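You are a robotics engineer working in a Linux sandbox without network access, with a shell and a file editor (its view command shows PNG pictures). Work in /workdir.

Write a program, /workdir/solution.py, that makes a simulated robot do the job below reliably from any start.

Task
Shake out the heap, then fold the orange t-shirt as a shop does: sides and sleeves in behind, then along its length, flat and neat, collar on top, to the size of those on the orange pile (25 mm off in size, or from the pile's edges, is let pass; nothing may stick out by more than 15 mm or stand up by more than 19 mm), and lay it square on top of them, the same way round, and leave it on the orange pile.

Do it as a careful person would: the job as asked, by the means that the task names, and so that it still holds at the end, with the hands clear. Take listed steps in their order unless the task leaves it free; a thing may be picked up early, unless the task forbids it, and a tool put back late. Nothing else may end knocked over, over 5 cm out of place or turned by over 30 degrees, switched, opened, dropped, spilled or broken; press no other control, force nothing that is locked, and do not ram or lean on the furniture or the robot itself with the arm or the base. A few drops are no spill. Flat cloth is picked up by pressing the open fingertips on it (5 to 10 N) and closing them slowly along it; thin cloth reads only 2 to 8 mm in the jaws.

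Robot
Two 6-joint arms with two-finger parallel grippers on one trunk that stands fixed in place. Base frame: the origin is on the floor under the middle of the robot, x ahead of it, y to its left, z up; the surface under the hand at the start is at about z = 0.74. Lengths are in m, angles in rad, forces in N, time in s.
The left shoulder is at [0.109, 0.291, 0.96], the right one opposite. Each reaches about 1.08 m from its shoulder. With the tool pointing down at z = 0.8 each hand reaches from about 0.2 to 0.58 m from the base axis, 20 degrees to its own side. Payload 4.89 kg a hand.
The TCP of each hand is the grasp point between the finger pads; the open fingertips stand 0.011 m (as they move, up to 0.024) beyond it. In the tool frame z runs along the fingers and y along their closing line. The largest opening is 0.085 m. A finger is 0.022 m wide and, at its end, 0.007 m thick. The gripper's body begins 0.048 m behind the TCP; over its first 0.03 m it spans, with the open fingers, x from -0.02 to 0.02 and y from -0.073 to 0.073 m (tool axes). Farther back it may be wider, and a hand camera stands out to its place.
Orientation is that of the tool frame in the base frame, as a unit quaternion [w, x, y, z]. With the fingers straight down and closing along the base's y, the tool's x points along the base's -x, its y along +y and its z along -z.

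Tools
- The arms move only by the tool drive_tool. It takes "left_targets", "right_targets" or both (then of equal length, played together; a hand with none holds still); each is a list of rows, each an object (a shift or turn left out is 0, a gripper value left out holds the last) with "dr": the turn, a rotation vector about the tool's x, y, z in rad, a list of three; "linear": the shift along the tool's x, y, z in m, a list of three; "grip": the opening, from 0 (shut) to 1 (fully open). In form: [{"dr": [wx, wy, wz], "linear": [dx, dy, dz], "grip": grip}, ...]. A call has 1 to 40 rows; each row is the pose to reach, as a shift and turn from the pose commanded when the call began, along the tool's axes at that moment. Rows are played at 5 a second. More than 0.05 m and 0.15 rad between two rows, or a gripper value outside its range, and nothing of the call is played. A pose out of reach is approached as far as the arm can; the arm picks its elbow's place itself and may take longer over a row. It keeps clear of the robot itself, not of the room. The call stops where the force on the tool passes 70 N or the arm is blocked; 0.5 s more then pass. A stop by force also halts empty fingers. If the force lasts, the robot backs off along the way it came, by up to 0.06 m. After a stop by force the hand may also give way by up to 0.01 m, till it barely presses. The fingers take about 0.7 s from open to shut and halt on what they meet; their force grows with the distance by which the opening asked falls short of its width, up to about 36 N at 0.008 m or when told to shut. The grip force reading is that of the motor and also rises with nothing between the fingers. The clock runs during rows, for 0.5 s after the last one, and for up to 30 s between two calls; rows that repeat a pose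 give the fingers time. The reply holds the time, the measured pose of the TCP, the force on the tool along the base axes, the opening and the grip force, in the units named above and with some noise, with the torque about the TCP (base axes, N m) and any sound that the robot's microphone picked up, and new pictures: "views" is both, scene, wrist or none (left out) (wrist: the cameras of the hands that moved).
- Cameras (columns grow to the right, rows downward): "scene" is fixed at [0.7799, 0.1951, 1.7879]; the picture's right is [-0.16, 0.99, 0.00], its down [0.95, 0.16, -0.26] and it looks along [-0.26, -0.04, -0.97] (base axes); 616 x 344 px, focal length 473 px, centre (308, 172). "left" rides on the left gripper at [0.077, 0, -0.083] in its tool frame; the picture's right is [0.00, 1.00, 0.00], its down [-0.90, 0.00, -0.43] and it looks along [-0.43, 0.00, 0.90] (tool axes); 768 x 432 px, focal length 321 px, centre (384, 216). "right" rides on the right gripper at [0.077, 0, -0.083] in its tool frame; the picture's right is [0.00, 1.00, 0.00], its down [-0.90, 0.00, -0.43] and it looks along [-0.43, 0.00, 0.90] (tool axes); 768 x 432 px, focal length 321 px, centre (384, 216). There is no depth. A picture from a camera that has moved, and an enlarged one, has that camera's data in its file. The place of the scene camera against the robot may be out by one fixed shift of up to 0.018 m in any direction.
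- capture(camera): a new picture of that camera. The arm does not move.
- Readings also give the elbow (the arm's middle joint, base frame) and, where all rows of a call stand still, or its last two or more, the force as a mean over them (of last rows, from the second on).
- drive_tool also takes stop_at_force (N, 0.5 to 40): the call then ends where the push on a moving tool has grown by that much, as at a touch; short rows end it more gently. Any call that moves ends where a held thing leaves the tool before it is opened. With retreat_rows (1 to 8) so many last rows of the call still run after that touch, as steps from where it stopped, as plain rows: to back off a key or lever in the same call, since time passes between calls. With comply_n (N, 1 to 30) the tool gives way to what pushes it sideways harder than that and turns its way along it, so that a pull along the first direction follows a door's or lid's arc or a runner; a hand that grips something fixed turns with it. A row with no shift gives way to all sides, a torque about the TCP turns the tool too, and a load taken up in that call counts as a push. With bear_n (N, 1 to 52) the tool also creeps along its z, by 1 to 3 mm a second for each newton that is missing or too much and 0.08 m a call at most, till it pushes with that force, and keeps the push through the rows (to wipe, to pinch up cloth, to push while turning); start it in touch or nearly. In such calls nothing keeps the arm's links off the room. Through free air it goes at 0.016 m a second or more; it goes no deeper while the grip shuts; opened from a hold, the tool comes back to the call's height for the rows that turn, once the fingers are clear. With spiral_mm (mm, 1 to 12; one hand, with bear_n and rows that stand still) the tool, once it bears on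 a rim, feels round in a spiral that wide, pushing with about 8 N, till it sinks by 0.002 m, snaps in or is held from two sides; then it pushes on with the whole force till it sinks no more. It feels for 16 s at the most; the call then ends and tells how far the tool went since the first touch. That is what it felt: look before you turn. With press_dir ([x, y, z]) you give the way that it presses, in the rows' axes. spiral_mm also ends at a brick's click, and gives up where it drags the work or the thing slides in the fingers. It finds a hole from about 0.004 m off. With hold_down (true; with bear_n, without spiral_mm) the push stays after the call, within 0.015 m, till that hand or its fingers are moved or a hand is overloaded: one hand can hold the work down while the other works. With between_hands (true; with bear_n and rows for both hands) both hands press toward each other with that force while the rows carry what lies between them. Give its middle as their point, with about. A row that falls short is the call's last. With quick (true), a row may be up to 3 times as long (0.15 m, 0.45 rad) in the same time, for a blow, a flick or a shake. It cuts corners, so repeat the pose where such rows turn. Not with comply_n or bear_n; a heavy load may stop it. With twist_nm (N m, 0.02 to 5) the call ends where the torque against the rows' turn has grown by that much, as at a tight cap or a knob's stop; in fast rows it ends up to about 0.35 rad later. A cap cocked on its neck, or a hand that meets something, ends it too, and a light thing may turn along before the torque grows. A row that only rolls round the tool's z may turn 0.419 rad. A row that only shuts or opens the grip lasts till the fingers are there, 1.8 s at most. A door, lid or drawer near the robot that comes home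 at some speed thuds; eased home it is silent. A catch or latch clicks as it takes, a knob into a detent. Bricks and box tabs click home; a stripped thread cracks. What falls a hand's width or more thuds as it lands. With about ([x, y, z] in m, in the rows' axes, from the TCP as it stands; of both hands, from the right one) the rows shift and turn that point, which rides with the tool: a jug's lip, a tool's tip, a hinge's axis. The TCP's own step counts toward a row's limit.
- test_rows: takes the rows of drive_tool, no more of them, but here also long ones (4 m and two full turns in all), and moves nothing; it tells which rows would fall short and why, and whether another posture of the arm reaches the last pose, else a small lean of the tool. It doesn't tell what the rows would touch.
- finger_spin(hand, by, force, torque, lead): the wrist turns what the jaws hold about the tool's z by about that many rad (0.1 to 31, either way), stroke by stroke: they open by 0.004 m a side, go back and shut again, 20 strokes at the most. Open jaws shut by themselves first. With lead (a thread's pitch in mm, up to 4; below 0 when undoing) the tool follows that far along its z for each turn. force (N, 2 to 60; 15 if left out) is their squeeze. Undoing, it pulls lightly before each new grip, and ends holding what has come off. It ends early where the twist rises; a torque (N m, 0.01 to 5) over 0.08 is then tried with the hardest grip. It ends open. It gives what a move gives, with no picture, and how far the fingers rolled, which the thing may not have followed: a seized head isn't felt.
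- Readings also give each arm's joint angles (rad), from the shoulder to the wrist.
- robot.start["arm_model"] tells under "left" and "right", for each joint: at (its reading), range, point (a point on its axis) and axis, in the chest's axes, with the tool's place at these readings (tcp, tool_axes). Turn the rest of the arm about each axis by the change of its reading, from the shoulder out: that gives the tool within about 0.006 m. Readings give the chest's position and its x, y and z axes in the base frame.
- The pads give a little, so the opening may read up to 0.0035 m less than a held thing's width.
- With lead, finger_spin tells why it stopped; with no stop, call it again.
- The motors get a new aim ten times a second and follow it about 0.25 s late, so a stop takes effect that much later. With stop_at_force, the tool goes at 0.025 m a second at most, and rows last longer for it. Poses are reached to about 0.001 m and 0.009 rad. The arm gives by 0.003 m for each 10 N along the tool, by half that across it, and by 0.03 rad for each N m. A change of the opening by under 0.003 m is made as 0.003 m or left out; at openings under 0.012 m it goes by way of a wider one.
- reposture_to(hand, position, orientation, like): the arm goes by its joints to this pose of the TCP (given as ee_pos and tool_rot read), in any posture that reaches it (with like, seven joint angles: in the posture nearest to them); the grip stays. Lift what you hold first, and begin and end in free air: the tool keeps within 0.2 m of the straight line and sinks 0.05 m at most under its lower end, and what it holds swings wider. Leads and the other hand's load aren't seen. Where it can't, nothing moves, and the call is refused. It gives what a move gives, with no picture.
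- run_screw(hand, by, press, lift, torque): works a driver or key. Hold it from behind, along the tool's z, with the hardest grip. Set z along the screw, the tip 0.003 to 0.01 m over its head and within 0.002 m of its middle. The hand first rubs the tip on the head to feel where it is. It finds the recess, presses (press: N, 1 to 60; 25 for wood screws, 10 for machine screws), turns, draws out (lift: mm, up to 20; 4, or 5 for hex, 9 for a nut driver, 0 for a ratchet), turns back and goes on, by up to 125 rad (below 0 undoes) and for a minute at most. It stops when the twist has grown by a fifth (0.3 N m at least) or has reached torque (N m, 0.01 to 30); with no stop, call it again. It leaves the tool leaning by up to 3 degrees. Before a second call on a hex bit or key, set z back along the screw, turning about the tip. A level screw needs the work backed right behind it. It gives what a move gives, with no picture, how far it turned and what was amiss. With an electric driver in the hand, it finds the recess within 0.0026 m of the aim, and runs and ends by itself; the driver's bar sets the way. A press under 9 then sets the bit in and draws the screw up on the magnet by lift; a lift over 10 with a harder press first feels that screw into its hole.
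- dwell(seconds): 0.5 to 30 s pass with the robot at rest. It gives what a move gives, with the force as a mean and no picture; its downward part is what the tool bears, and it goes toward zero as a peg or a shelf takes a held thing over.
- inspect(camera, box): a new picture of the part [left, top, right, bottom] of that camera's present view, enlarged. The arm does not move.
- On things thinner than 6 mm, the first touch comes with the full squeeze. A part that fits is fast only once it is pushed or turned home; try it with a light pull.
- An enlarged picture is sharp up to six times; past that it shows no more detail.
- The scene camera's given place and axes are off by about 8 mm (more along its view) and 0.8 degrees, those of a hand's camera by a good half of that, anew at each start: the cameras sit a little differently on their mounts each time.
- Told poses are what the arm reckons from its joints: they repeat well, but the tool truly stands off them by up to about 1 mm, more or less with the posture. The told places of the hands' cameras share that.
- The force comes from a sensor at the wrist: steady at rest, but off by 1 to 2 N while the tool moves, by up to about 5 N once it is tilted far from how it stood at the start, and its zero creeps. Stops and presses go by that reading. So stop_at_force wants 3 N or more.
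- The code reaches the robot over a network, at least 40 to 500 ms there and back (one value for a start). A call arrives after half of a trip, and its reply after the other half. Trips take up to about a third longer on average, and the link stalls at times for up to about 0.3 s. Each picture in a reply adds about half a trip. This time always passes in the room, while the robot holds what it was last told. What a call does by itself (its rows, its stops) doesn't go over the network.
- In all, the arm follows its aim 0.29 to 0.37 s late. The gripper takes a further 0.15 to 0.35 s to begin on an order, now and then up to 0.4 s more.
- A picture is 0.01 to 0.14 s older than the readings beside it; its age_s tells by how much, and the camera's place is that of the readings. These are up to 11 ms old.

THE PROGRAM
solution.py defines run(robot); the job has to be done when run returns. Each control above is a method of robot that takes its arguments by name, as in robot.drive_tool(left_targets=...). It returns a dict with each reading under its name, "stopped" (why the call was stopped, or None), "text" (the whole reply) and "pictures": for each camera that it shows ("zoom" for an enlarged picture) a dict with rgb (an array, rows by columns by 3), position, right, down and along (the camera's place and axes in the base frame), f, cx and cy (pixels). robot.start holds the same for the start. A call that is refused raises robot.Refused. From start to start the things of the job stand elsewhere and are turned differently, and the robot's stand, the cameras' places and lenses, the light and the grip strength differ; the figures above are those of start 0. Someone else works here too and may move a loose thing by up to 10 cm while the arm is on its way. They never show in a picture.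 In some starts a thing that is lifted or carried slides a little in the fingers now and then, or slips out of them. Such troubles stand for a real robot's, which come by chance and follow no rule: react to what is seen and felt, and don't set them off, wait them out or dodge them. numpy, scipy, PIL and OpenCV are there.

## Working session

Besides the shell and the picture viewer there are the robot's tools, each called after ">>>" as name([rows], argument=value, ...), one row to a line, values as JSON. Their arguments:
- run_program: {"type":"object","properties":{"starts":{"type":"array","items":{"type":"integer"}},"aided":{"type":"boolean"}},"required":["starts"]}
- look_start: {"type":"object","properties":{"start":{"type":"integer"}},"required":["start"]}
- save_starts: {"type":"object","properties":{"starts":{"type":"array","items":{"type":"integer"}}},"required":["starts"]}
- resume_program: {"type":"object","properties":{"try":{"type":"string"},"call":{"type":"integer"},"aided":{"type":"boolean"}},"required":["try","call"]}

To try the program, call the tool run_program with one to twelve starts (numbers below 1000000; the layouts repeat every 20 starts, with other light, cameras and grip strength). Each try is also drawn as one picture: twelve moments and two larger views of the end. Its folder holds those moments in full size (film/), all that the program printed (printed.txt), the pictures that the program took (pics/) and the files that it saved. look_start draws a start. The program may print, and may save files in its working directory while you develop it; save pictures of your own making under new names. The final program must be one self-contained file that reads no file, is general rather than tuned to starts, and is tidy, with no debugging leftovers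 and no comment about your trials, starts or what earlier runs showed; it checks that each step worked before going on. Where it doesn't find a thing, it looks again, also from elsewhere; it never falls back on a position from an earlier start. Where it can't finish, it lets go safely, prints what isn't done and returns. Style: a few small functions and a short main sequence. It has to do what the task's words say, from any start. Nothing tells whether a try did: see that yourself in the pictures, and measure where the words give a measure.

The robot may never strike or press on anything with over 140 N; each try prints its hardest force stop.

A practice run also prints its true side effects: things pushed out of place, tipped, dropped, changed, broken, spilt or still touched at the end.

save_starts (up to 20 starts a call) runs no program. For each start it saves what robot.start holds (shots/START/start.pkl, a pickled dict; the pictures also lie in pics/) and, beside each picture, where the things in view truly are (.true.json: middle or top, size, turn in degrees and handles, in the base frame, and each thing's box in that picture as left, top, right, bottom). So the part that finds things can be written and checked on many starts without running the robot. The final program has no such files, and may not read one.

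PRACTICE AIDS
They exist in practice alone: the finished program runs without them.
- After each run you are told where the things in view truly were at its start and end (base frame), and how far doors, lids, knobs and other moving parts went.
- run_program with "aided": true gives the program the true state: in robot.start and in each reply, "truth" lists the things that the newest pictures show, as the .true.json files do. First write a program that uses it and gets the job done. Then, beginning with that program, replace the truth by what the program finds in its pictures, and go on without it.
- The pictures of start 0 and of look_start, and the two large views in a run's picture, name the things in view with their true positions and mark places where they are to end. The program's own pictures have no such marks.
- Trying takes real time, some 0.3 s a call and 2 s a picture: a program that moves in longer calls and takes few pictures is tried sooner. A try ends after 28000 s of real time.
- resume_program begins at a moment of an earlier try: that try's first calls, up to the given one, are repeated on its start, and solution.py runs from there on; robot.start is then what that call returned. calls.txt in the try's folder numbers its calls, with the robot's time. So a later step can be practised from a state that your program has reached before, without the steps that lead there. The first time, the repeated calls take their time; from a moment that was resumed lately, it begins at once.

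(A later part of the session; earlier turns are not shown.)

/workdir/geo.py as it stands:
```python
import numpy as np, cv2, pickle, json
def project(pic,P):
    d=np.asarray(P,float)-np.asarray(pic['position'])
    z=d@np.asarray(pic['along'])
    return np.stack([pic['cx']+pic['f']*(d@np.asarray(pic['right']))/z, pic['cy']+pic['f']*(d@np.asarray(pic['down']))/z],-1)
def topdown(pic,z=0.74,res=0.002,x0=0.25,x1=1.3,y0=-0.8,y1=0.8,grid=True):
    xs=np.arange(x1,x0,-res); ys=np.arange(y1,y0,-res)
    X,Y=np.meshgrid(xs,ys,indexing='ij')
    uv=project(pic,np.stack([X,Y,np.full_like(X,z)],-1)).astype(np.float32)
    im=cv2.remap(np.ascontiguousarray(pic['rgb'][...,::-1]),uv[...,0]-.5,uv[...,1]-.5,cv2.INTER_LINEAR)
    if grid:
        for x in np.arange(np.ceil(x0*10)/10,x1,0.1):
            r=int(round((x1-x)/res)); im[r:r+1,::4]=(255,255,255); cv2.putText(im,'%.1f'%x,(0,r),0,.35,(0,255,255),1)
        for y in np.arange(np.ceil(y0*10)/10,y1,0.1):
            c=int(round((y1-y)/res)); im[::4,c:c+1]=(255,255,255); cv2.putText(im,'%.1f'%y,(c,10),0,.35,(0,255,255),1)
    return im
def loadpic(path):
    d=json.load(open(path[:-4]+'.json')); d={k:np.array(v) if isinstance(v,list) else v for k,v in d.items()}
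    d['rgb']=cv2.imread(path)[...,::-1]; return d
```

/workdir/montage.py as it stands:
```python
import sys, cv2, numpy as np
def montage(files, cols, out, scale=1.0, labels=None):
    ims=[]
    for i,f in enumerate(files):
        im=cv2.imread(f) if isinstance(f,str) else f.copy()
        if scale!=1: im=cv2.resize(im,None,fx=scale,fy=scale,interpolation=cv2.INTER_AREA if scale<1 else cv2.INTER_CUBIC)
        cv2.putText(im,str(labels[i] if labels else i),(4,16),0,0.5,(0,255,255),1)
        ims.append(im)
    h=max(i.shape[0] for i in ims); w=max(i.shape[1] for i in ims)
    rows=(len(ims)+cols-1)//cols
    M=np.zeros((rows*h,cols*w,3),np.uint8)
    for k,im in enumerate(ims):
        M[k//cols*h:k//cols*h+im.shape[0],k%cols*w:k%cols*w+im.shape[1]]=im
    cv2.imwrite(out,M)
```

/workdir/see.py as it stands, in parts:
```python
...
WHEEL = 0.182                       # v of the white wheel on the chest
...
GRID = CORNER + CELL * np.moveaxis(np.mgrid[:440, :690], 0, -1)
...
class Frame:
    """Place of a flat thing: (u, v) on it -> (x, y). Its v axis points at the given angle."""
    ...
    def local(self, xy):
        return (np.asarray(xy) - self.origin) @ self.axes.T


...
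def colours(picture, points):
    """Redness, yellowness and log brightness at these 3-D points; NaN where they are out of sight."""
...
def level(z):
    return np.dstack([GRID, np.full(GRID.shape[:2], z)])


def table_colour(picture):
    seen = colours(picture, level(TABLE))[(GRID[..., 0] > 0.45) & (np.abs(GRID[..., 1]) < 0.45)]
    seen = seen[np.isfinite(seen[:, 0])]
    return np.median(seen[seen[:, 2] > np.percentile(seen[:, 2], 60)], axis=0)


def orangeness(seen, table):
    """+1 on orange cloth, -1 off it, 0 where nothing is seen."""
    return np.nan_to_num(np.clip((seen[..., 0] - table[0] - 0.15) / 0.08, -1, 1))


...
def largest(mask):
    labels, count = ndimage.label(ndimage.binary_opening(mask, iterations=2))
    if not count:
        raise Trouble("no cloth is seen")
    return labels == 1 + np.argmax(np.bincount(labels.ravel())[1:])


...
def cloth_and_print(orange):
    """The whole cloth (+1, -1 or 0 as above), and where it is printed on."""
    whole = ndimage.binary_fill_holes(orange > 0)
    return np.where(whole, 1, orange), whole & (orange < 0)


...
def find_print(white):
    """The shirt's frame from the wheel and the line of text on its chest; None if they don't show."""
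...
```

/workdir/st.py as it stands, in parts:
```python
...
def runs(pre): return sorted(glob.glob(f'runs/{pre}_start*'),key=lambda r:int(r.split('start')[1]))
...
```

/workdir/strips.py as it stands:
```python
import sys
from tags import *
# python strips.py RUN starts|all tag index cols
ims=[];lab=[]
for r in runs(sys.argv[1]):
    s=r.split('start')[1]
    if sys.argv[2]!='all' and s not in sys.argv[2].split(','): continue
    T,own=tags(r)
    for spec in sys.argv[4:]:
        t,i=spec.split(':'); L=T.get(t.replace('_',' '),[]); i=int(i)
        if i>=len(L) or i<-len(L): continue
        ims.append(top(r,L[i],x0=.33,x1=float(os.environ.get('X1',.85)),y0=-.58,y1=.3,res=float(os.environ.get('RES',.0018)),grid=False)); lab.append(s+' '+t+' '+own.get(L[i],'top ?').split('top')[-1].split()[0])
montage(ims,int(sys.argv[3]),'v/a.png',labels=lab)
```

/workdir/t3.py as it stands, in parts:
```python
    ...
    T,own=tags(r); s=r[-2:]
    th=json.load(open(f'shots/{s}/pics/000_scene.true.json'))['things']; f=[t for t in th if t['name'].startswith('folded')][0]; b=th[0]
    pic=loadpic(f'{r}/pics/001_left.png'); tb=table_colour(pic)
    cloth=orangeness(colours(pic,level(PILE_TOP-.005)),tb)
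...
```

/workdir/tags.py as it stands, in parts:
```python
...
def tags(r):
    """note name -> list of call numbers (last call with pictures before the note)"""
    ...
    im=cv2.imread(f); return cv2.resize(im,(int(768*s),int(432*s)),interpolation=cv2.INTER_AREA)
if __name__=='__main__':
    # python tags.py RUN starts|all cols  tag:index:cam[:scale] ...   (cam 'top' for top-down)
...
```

```bash
cd /workdir && python tags.py 013 0,1,2,3,4,5,8,12 5 diag:*:top:0.0024
```

```text
(no output)
```

View /workdir/v/a.png

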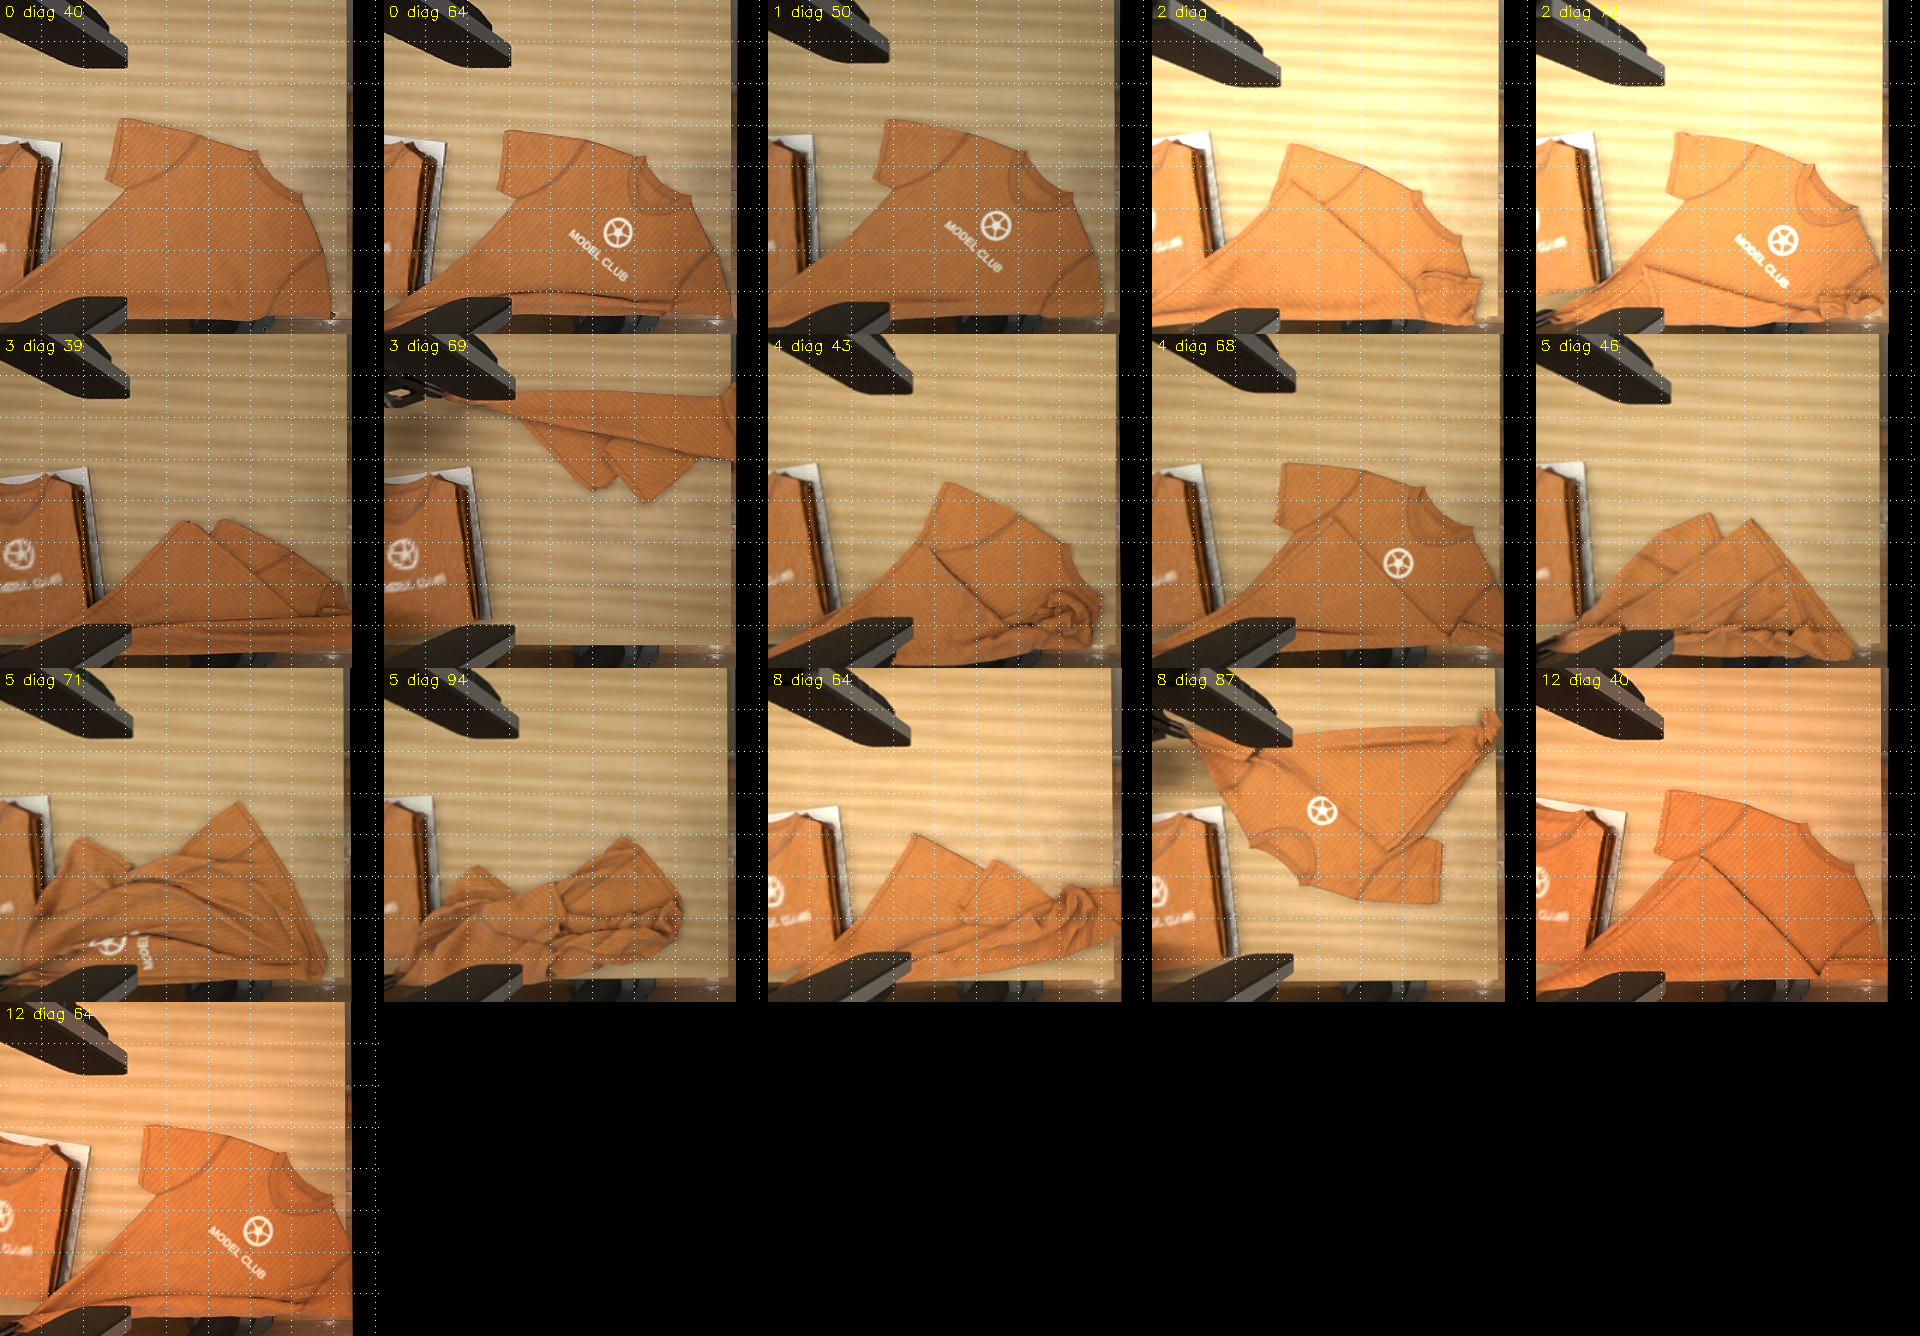

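```bash
cd /workdir && python - <<'E'
import glob,re,collections
# duration of the bear call before each 'pinched'
for run in ('009','013'):
    D=collections.defaultdict(list)
    for f in glob.glob(f'runs/{run}_start*/log.txt'):
        L=[]
        for l in open(f):
            if l.startswith('['): L.append((int(l[1:].split()[0]),float(l.split('t=')[1].split(']')[0]),l))
            elif l.startswith('# pinched'):
                two='left' in l and 'right' in l
                D[two].append((round(L[-2][1]-L[-3][1],1),L[-2][0]-L[-3][0]))
    for k in D: print(run,k,sorted(D[k]))
E
grep -h "EXP" runs/012_start16/log.txt | head -3 | cut -c1-300;  grep -v "  own" runs/012_start16/log.txt | grep -B2 "EXP" | cut -c1-130 | head -40
```

```text
009 False [(3.1, 29), (3.1, 31), (3.1, 34), (3.1, 36), (3.1, 36), (3.1, 55), (3.1, 63), (3.1, 64), (3.1, 68), (3.1, 77), (3.1, 77), (3.1, 82), (3.2, 31), (3.2, 35), (3.2, 35), (3.2, 36), (3.2, 37), (3.2, 38), (3.2, 42), (3.2, 45), (3.2, 47), (3.2, 48), (3.2, 52), (3.2, 52), (3.2, 53), (3.2, 55), (3.2, 57), (3.2, 59), (3.2, 63), (3.2, 65), (3.2, 66), (3.2, 67), (3.2, 70), (3.2, 72), (3.2, 74), (3.2, 78), (3.2, 84), (3.2, 87), (3.2, 90), (3.3, 38), (3.3, 42), (3.3, 43), (3.3, 51), (3.3, 52), (3.3, 52), (3.3, 52), (3.3, 60), (3.3, 64), (3.3, 78), (3.3, 82), (3.4, 45), (3.4, 53), (3.4, 85), (3.5, 79), (3.6, 58), (3.7, 44), (3.8, 39), (3.8, 40), (3.9, 44), (3.9, 45), (3.9, 45), (3.9, 50), (3.9, 51), (3.9, 51), (3.9, 53), (3.9, 54), (3.9, 77), (4.0, 58), (4.0, 78), (4.0, 81), (4.1, 49), (4.1, 52), (4.3, 52), (4.3, 77), (4.3, 89)]
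013 False [(4.0, 171), (4.1, 68), (4.1, 208), (4.3, 46), (4.7, 60), (5.0, 58), (5.0, 141), (5.1, 56), (5.2, 78), (5.3, 62), (5.3, 64), (5.3, 200), (5.4, 62), (5.5, 42), (5.5, 58), (5.5, 76), (5.6, 69), (5.6, 172), (5.7, 52), (5.9, 87), (6.1, 100), (6.2, 207), (6.3, 278), (6.5, 199), (9.1, 114), (9.1, 253), (9.2, 280), (9.3, 172), (9.3, 260), (9.3, 286), (9.4, 122), (9.4, 160), (9.5, 212), (9.5, 245), (9.5, 282), (9.5, 298), (9.6, 96), (9.6, 148), (9.7, 258), (9.9, 144), (10.0, 92), (10.0, 265), (10.1, 155), (10.1, 170), (10.1, 269), (10.1, 473), (10.1, 479), (10.2, 184), (10.2, 224), (10.2, 278), (10.2, 478), (10.3, 454), (10.3, 456), (10.4, 119), (10.4, 268), (10.4, 382), (10.5, 219), (10.5, 245), (10.5, 304)]
013 True [(2.8, 3), (2.9, 4), (2.9, 4), (3.5, 3), (3.5, 4), (3.6, 4), (4.0, 51), (4.0, 57), (4.1, 52), (4.1, 61), (4.1, 86), (4.2, 66), (4.2, 123), (4.2, 135), (4.3, 56), (4.4, 42), (4.5, 67), (4.7, 159), (4.9, 48), (4.9, 110), (5.1, 83), (5.2, 146), (5.3, 79), (5.3, 113), (5.3, 135), (5.3, 199), (5.5, 248), (6.3, 134)]
# EXP {'k': 0, 'force': 7, 'opening': 0.55, 'wait': 8, 'n': 3, 'one': -1, 'tilts': [0.3, 0.6], 'first': [(6.5, 16, 7.2, 0.7694), (3.4, 34, 10.8, 0.7685)], 'again': None}
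# EXP {'k': 1, 'force': 13, 'opening': 0.9, 'wait': 8, 'n': 3, 'one': -1, 'tilts': [0, 0.3], 'first': [(7.6, 31, 25.5, 0.7673), (8.0, 31, 28.1, 0.7691)], 'again': None}
[1214 t=75.5] l [0.54, -0.082, 0.775] F[-0.5, 0.9, -0.2] g46.7/0 r [0.54, -0.286, 0.774] F[0.0, 0.2, 0.9] g47.1/0   
[1294 t=80.2] l [0.519, -0.086, 0.769] F[0.7, 1.8, 7.2] g6.5/16 r [0.519, -0.281, 0.768] F[-0.4, 1.1, 10.8] g3.4/34  PIC 
# EXP {'k': 0, 'force': 7, 'opening': 0.55, 'wait': 8, 'n': 3, 'one': -1, 'tilts': [0.3, 0.6], 'first': [(6.5, 16, 7.2, 0.7694), (
--
[1373 t=84.7] l [0.509, -0.055, 0.765] F[0.2, 0.3, 0.2] g77.1/0 r [0.51, -0.241, 0.767] F[-0.5, -0.1, 0.8] g76.4/0   
[1478 t=89.0] l [0.475, -0.056, 0.767] F[-0.4, 0.0, 25.5] g7.6/31 r [0.477, -0.239, 0.769] F[2.4, -1.6, 28.1] g8.0/31  PIC 
# EXP {'k': 1, 'force': 13, 'opening': 0.9, 'wait': 8, 'n': 3, 'one': -1, 'tilts': [0, 0.3], 'first': [(7.6, 31, 25.5, 0.7673), (8
```

```bash
cd /workdir && python tags.py 013 5 5 hang:*:left:0.5 hanging:*:left:0.5 laid:*:right:0.5 diag:*:right:0.5 tip:*:left:0.5 && cp v/a.png v/b.png && X1=1.1 python strips.py 013 all 5 front:0
```

```text
(no output)
```

View /workdir/v/b.png

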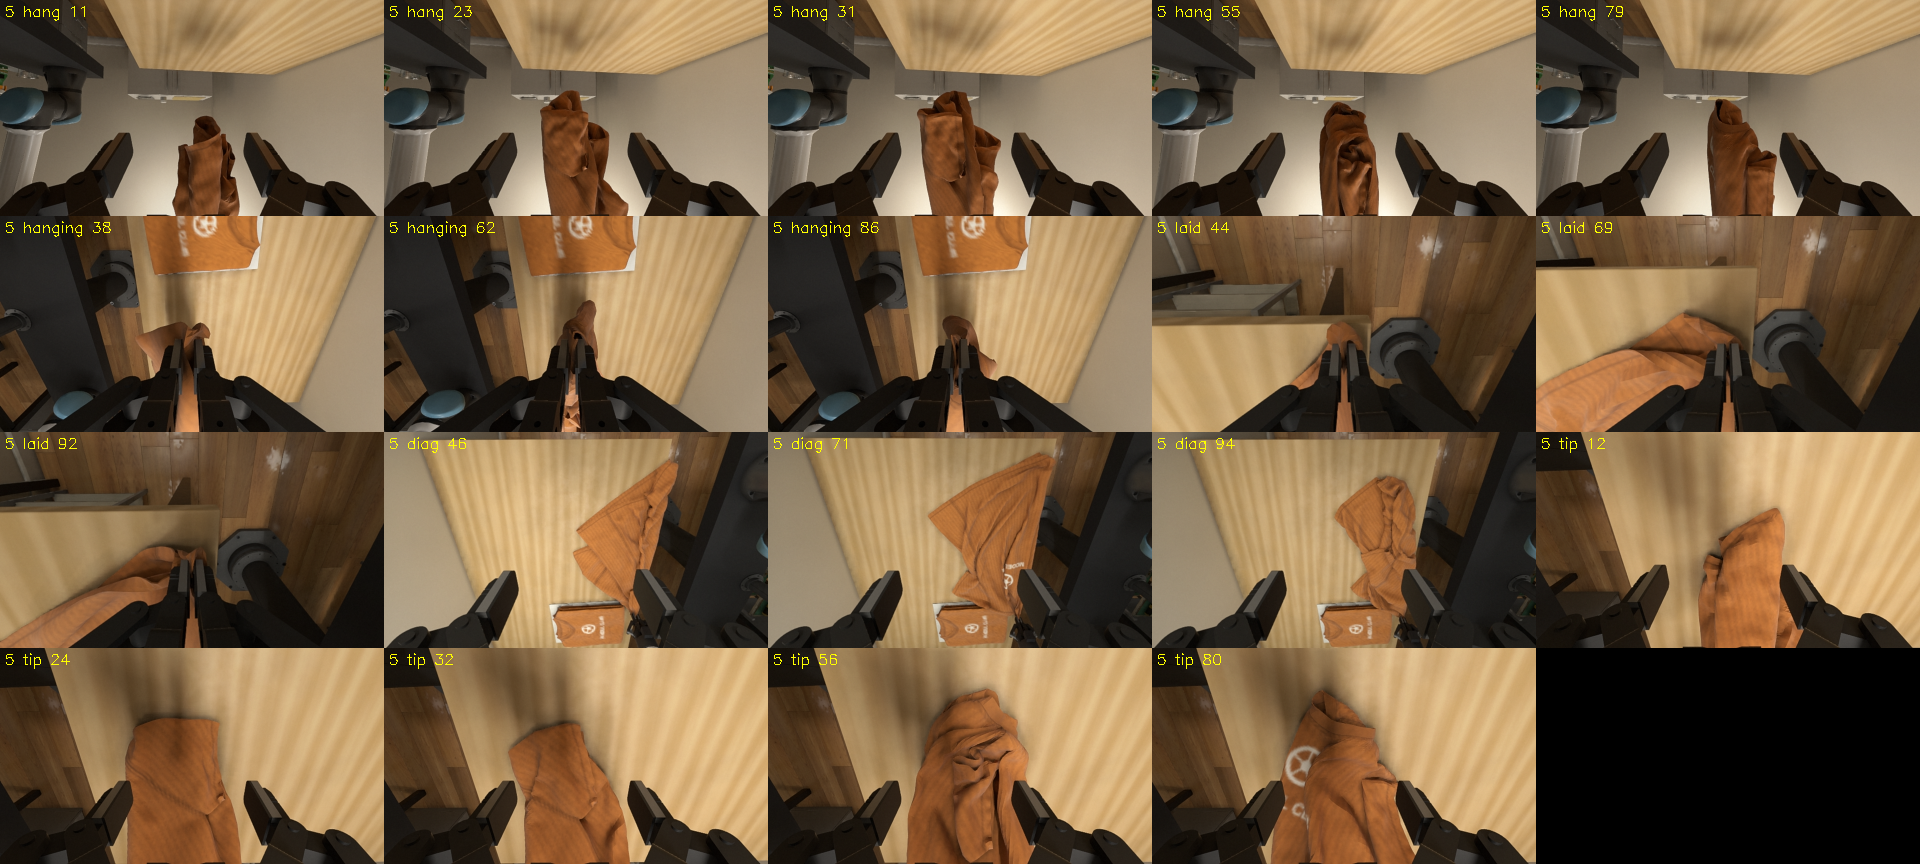

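View /workdir/v/a.png

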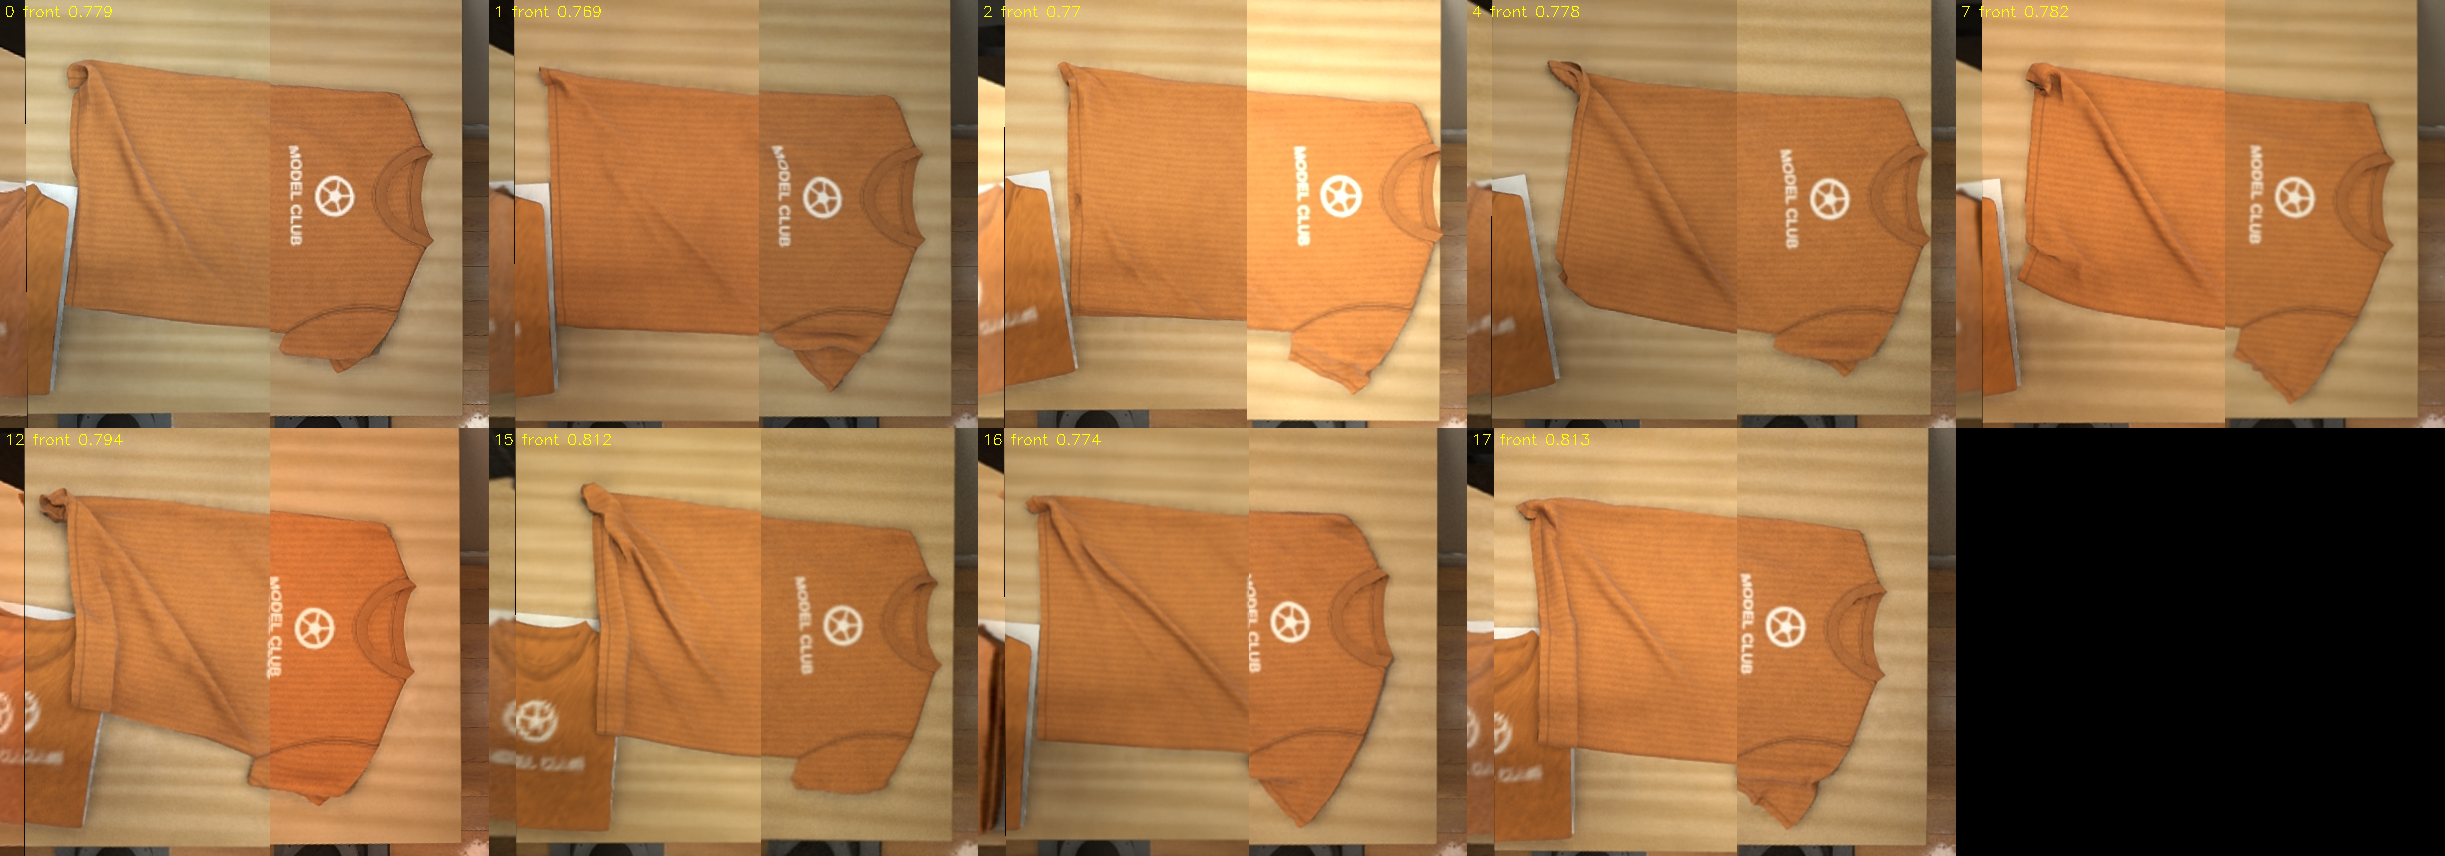

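```bash
cd /workdir && python - <<'E'
import cv2
from montage import *
r='runs/013_start5/pics/'
ims=[];lab=[]
for n,c,box in ((11,'left',(280,200,560,432)),(12,'left',(250,130,530,432)),(23,'left',(260,150,540,432)),(24,'left',(230,100,510,432)),(32,'left',(230,100,510,432)),(56,'left',(250,60,560,432)),(80,'left',(250,60,560,432)),(46,'right',(360,40,620,380)),(71,'right',(300,20,600,380)),(94,'right',(330,60,600,380))):
    im=cv2.imread(f'{r}{n:03d}_{c}.png')[box[1]:box[3],box[0]:box[2]]
    s=480/max(im.shape[:2]); ims.append(cv2.resize(im,None,fx=s,fy=s,interpolation=cv2.INTER_CUBIC)); lab.append(str(n))
montage(ims,5,'v/a.png',labels=lab)
E
grep -v "  own" runs/013_start5/log.txt | sed -n 18,48p | cut -c1-170; for s in 0 1 2 3 4 5 7 8 12 15 16 17; do echo -n "$s "; grep -B2 "# grabbed" runs/013_start$s/log.txt | grep '^\[' | tail -1 | cut -c1-150; done
```

```text
# bench 0.354 -0.524
# heap [ 0.617 -0.032] [ 0.617 -0.069]
[39 t=14.5] l [0.6, 0.42, 1.25] F[-0.3, 0.6, -0.5] g85.1/0 r [0.619, -0.07, 0.938] F[0.5, 0.3, -0.3] g59.1/0   
      true shirt board [0.599, 0.312, 0.743] -87.0
[205 t=16.1] l [0.6, 0.42, 1.25] F[0.1, 0.2, -0.2] g85.1/0 r [0.619, -0.068, 0.812] F[1.1, 0.9, 3.2] g59.7/1   
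[496 t=20.2] l [0.6, 0.42, 1.25] F[0.2, 0.4, 0.0] g85.1/0 r [0.618, -0.068, 0.818] F[0.8, 0.4, 1.5] g9.9/21   
# grabbed
[686 t=23.7] l [0.5, 0.24, 1.02] F[0.0, -1.5, 0.9] g85.1/0 r [0.56, -0.12, 1.45] F[-0.1, 3.3, -1.7] g9.6/19   
# hang right length 0.454
[897 t=28.1] l [0.56, -0.141, 0.93] F[0.1, 0.5, 0.0] g85.1/0 r [0.561, -0.44, 1.023] F[0.2, 3.3, -1.0] g9.6/20  PIC 
# chart 2
# tip [ 0.635 -0.133] [ 0.63  -0.156]
[1066 t=31.6] l [0.56, 0.28, 1.149] F[-0.3, 0.4, -0.1] g85.1/0 r [0.561, -0.379, 0.86] F[0.1, 0.8, 0.0] g9.2/19   
[1152 t=34.5] l [0.56, 0.28, 1.149] F[-0.7, -0.1, 0.2] g85.1/0 r [0.56, -0.38, 0.96] F[0.0, 0.9, -0.7] g29.0/0   
[1179 t=36.4] l [0.56, 0.28, 1.149] F[-0.3, 0.3, -0.2] g85.1/0 r [0.63, -0.156, 0.834] F[0.4, 0.3, 0.3] g42.2/0   
[1192 t=37.7] l [0.56, 0.28, 1.15] F[-0.3, 0.6, 0.4] g85.1/0 r [0.63, -0.157, 0.774] F[0.6, 0.4, 0.3] g42.2/0   
[1340 t=47.3] l [0.56, 0.28, 1.15] F[-0.3, 0.2, 0.8] g85.1/0 r [0.626, -0.157, 0.766] F[1.8, -0.2, 6.9] g5.9/3   
[1369 t=49.4] l [0.56, 0.28, 1.15] F[-0.7, 0.6, 0.5] g85.1/0 r [0.624, -0.157, 0.777] F[1.0, 0.0, -0.5] g5.6/3  PIC 
# pinched {'right': 5.7}
[1586 t=55.1] l [0.5, 0.24, 1.02] F[0.1, -2.0, 0.7] g85.1/0 r [0.556, -0.121, 1.661] F[-0.6, 5.3, -1.9] g4.0/23   
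# hang right length 0.742
[1794 t=60.5] l [0.558, -0.139, 0.931] F[-0.8, 0.4, 0.0] g85.1/0 r [0.557, -0.442, 1.312] F[0.2, 5.0, -0.9] g4.0/23  PIC 
# chart 3
# tip [ 0.534 -0.122] [ 0.534 -0.14 ]
[1878 t=62.8] l [0.534, -0.141, 0.834] F[-0.6, 0.6, 0.3] g42.9/0 r [0.557, -0.442, 1.312] F[0.5, 4.8, -1.5] g4.0/23   
[1919 t=64.0] l [0.533, -0.14, 0.774] F[-0.2, 0.6, 1.1] g42.9/0 r [0.557, -0.442, 1.312] F[0.2, 4.5, -1.3] g4.0/23   
# TROUBLE Refused('the controller broke the call off; the robot may have moved')
[2615 t=79.7] l [0.507, 0.24, 1.013] F[-0.3, -1.5, 0.3] g85.1/0 r [0.56, -0.12, 1.66] F[0.7, 5.8, -1.7] g4.0/23   
# hang right length 0.745
[2732 t=84.2] l [0.557, -0.141, 0.931] F[-0.5, 0.9, 0.2] g85.1/0 r [0.562, -0.441, 1.315] F[0.2, 5.2, -1.2] g4.0/22  PIC 
# chart 4
0 [363 t=19.2] l [0.6, 0.42, 1.25] F[0.6, 0.9, -0.9] g85.3/0 r [0.618, -0.075, 0.816] F[1.7, -0.5, 1.7] g10.1/34   
1 [409 t=17.6] l [0.6, 0.419, 1.251] F[-0.4, 0.1, 0.0] g85.2/0 r [0.608, -0.09, 0.818] F[-0.1, 0.2, 0.5] g7.6/27   
2 [426 t=18.4] l [0.599, 0.42, 1.25] F[-0.1, -0.3, 0.2] g85.1/0 r [0.599, -0.098, 0.817] F[-0.3, 0.4, 0.8] g6.8/28   
3 [434 t=19.2] l [0.598, 0.42, 1.25] F[0.2, 0.0, 0.1] g85.1/0 r [0.614, -0.098, 0.818] F[0.5, -0.5, 1.9] g7.6/28   
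4 [330 t=17.7] l [0.6, 0.42, 1.25] F[0.3, 0.4, -0.1] g85.3/0 r [0.612, -0.08, 0.816] F[-0.2, 0.0, 0.8] g7.2/18   
5 [496 t=20.2] l [0.6, 0.42, 1.25] F[0.2, 0.4, 0.0] g85.1/0 r [0.618, -0.068, 0.818] F[0.8, 0.4, 1.5] g9.9/21   
7 [349 t=17.7] l [0.6, 0.42, 1.25] F[0.2, 0.1, 0.1] g85.3/0 r [0.614, -0.128, 0.817] F[0.3, -0.8, 1.1] g7.3/16   
8 [360 t=18.3] l [0.6, 0.42, 1.25] F[0.8, -0.2, 0.1] g85.2/0 r [0.609, -0.084, 0.817] F[0.8, -0.4, 2.3] g8.4/33   
12 [536 t=20.2] l [0.599, 0.42, 1.25] F[0.2, 0.2, 0.3] g85.3/0 r [0.606, -0.09, 0.817] F[-0.8, 0.7, 0.7] g8.0/20   
15 [405 t=20.3] l [0.601, 0.42, 1.251] F[0.5, 0.1, 0.4] g85.1/0 r [0.618, -0.143, 0.817] F[0.0, -0.1, -0.3] g6.8/20   
16 [463 t=19.9] l [0.6, 0.419, 1.251] F[0.4, 0.0, 0.3] g85.1/0 r [0.621, -0.117, 0.817] F[0.2, -0.4, 0.7] g6.1/20   
17 [423 t=17.7] l [0.6, 0.42, 1.25] F[-0.3, -0.6, 0.5] g85.1/0 r [0.615, -0.125, 0.816] F[0.2, -0.6, 0.8] g6.8/23   
```

View /workdir/v/a.png

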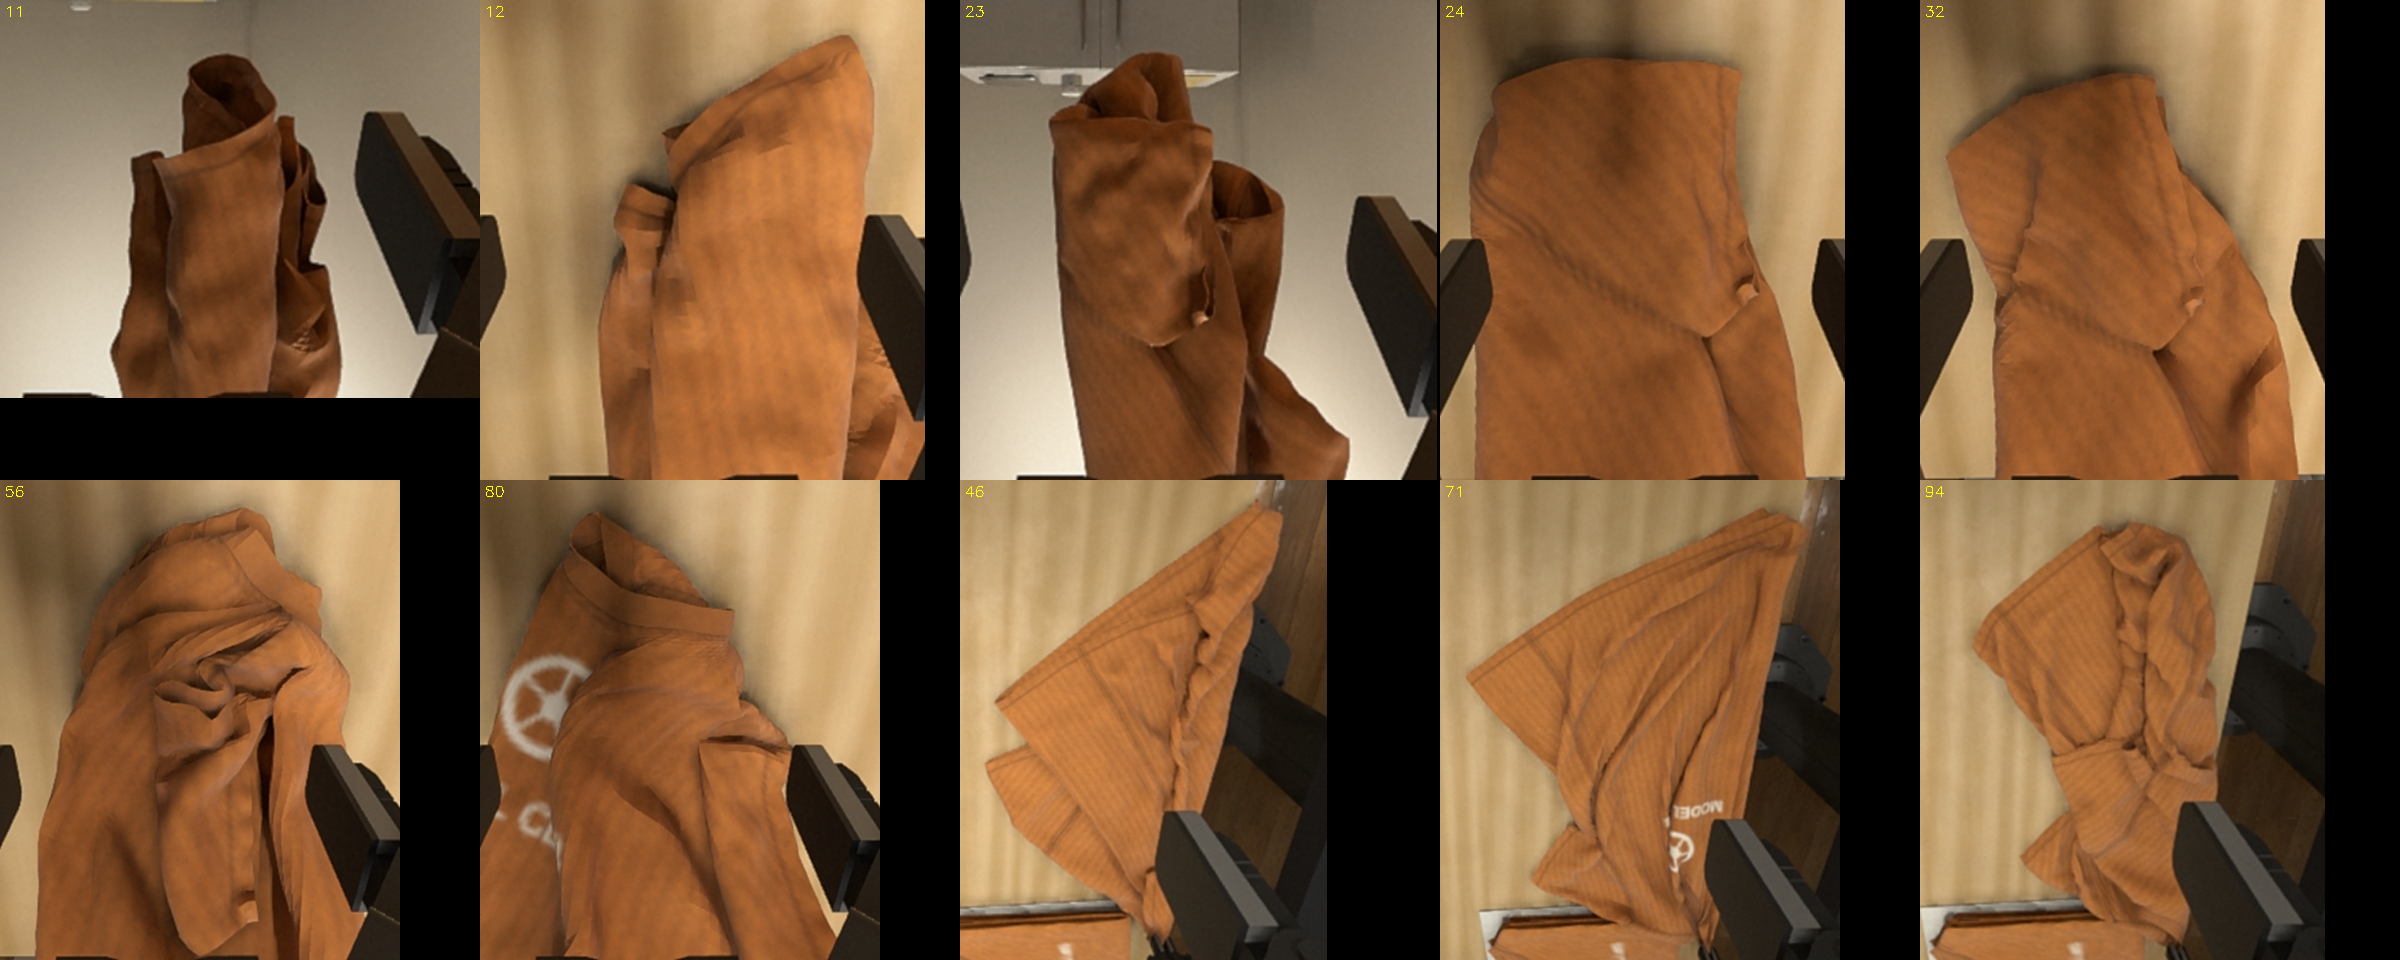

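```bash
cd /workdir && cat > meas.py <<'E'
import sys,ast
from tags import *
import see as P
from see import *
P.DBG=type('D',(),{'note':staticmethod(lambda *a:None)})
def truthpile(r):
    s=int(r.split('start')[1])%20; T=json.load(open(f'shots/{s}/pics/000_scene.true.json'))['things']
    top=max((t for t in T if t['name'].startswith('folded')),key=lambda t:t['centre'][2])
    return Frame(T[0]['top'][:2],np.radians(T[0]['yaw']+360)),Frame(top['centre'][:2],np.radians(top['yaw']+360))
if __name__=='__main__':
  for r in runs(sys.argv[1]):
    T,own=tags(r); s=r.split('start')[1]
    s20=int(s)%20; th=json.load(open(f'shots/{s20}/pics/000_scene.true.json'))['things']
    B=Frame(th[0]['top'][:2],np.radians(th[0]['yaw']+270))
    ests=[l.replace('[',' ').replace(']',' ').split() for l in open(r+'/log.txt') if l.startswith('# pile')]
    print(s,'pile est (u,v,deg) vs board',[(*np.int32(np.round(1000*B.local(np.array(e[2:4],float)))).tolist(),round((float(e[4])-th[0]['yaw']+180)%360-180,1)) for e in ests])
    if 'final' not in T: continue
    if T['final'][-1] in own:
        l=own[T['final'][-1]]; c=np.array(ast.literal_eval(l[l.index('corners')+7:].strip())); nk=np.array(ast.literal_eval(l[l.index('neck')+4:l.index('top')].strip()))
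        oc=np.array(ast.literal_eval(l[4:l.index('neck')].strip()))
        print('    corners',np.int32(1000*B.local(c[:,:2])).tolist(),'neck',np.int32(1000*B.local(nk[:2])).tolist(),'own',np.int32(1000*B.local(oc[:,:2])).tolist(),'top',l.split('top')[1].split()[0])
    table=table_colour(loadpic(f'{r}/pics/001_left.png')); E=[];W=[]
    for tag in ('final','final opposite'):
        if tag not in T: continue
        p=loadpic(f'{r}/pics/{T[tag][-1]:03d}_left.png')
        cloth,white=cloth_and_print(orangeness(colours(p,level(0.805)),table))
        uv=B.local(GRID[largest(cloth>0)]); E.append(np.r_[uv.min(0),uv.max(0)])
        _,white=cloth_and_print(orangeness(colours(p,level(0.815)),table))
        f=find_print(white); W.append(np.r_[1000*B.local(f([0,WHEEL])),np.degrees((f.angle-B.angle+np.pi)%(2*np.pi)-np.pi)])
    print('    extent umin vmin umax vmax',np.int32(1000*np.mean(E,0)).tolist(),'wheel',np.round(np.mean(W,0),1).tolist())
E
python meas.py 013; python meas.py 009 | grep -v "pile est"
```

```text
0 pile est (u,v,deg) vs board [(4, -5, 0.0), (-5, 0, 1.6), (-3, 0, -0.7)]
    corners [[-128, 174], [-151, -142], [129, -139], [117, 181]] neck [-21, -155] own [[65, -111], [-54, -107], [6, -59], [22, -64]] top 0.825
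    extent umin vmin umax vmax [-155, -171, 141, 187] wheel [-17.1, 0.5, -0.3]
1 pile est (u,v,deg) vs board [(-1, 9, -0.1), (-1, 3, -0.1), (-5, 3, 1.7)]
    corners [[117, 185], [-128, 180], [-159, -138], [140, -133]] neck [-14, -154] own [[43, -110], [-50, -129], [-4, -51], [3, -87]] top 0.821
    extent umin vmin umax vmax [-155, -169, 149, 193] wheel [-12.0, 2.7, -0.3]
2 pile est (u,v,deg) vs board [(5, -14, 1.6), (7, -5, 1.6), (-8, -6, 2.1)]
3 pile est (u,v,deg) vs board [(6, 4, 0.1), (-5, 4, 0.3)]
4 pile est (u,v,deg) vs board [(3, 6, -0.0), (0, 4, 0.3), (-2, 4, 1.3)]
    corners [[116, 187], [-129, 187], [-141, -132], [161, -120]] neck [-2, -152] own [[88, -112], [-104, -115], [-4, -57], [17, -68]] top 0.824
    extent umin vmin umax vmax [-153, -170, 198, 267] wheel [2.2, 0.2, -0.6]
5 pile est (u,v,deg) vs board [(0, 5, 0.7), (2, -1, 0.7)]
7 pile est (u,v,deg) vs board [(-1, 12, 0.3), (-2, 3, 0.8), (-4, 3, 1.8)]
    corners [[114, 186], [-137, 168], [-150, -140], [145, -139]] neck [6, -144] own [[41, -95], [-43, -106], [14, -63], [-2, -97]] top 0.83
    extent umin vmin umax vmax [-152, -167, 158, 195] wheel [1.9, 1.2, -0.3]
8 pile est (u,v,deg) vs board [(-4, -2, 0.0), (-4, 0, 0.5)]
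12 pile est (u,v,deg) vs board [(8, 3, 0.1), (2, 1, 0.0)]
15 pile est (u,v,deg) vs board [(-4, -1, -0.6), (-3, -1, 0.2), (-10, -1, 1.3)]
16 pile est (u,v,deg) vs board [(0, -9, 0.2), (0, -5, 0.2), (-2, -6, -0.3)]
    corners [[-136, 169], [-160, -150], [146, -148], [127, 168]] neck [-14, -176] own [[120, -146], [-55, -114], [-5, -91], [29, -85]] top 0.824
    extent umin vmin umax vmax [-154, -184, 148, 172] wheel [-8.4, -13.3, -0.2]
17 pile est (u,v,deg) vs board [(-11, 14, -0.6), (-2, 2, 0.0), (-7, 3, 1.4)]
    corners [[114, 179], [-133, 176], [-140, -134], [146, -130]] neck [-6, -151] own [[13, -107], [-72, -130], [-9, -57], [-13, -94]] top 0.827
    extent umin vmin umax vmax [-151, -167, 147, 194] wheel [-5.7, 4.5, -2.1]
    corners [[104, 173], [-140, 162], [-136, -168], [162, -152]] neck [4, -184] own [[146, -117], [-43, -94], [-19, -90], [77, -145]] top 0.827
    extent umin vmin umax vmax [-144, -197, 181, 179] wheel [-0.7, -16.8, 1.5]
    corners [[-95, 180], [-160, -174], [155, -151], [145, 182]] neck [16, -194] own [[77, -46], [-97, -85], [-140, -129], [40, -103]] top 0.843
    extent umin vmin umax vmax [-174, -210, 162, 180] wheel [-3.7, -8.9, 0.8]
    corners [[94, 158], [-171, 162], [-146, -180], [149, -162]] neck [-25, -235] own [[37, -89], [-110, -69], [-70, -102], [88, -132]] top 0.834
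    extent umin vmin umax vmax [-157, -232, 159, 170] wheel [-13.8, -32.8, -0.6]
    corners [[102, 176], [-122, 190], [-172, -133], [85, -147]] neck [-60, -201] own [[-42, -39], [-130, -1], [-86, -115], [47, -130]] top 0.84
    extent umin vmin umax vmax [-181, -189, 132, 208] wheel [-23.0, 3.6, -5.8]
    corners [[124, 174], [-89, 161], [-144, -176], [129, -186]] neck [90, -199] own [[97, -72], [-88, -141], [-52, -176], [42, -99]] top 0.842
    extent umin vmin umax vmax [-130, -207, 167, 184] wheel [30.2, -14.2, 10.4]
    corners [[97, 176], [-147, 177], [-138, -157], [191, -117]] neck [-24, -163] own [[157, -106], [-86, -111], [-1, -53], [149, -134]] top 0.827
    extent umin vmin umax vmax [-156, -179, 186, 185] wheel [-12.4, -6.6, -3.0]
    corners [[143, 173], [-162, 167], [-164, -163], [169, -139]] neck [2, -183] own [[88, -108], [-75, -91], [-30, -106], [39, -90]] top 0.82
    extent umin vmin umax vmax [-160, -199, 179, 194] wheel [-5.8, -24.4, 3.3]
    corners [[-150, 187], [-141, -161], [179, -144], [145, 172]] neck [-28, -223] own [[103, -75], [-103, -84], [-62, -85], [102, -108]] top 0.837
    extent umin vmin umax vmax [-163, -202, 171, 187] wheel [-6.5, -14.6, -5.7]
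    corners [[-125, 154], [-190, -144], [157, -140], [104, 164]] neck [-56, -197] own [[55, -96], [-108, -93], [-49, -164], [58, -125]] top 0.832
    extent umin vmin umax vmax [-160, -198, 164, 168] wheel [-11.5, -25.5, 2.2]
    corners [[123, 183], [-134, 179], [-153, -130], [218, -106]] neck [0, -167] own [[157, -97], [-78, -89], [-16, -82], [140, -138]] top 0.822
    extent umin vmin umax vmax [-139, -175, 215, 196] wheel [20.3, 0.7, 1.9]
```

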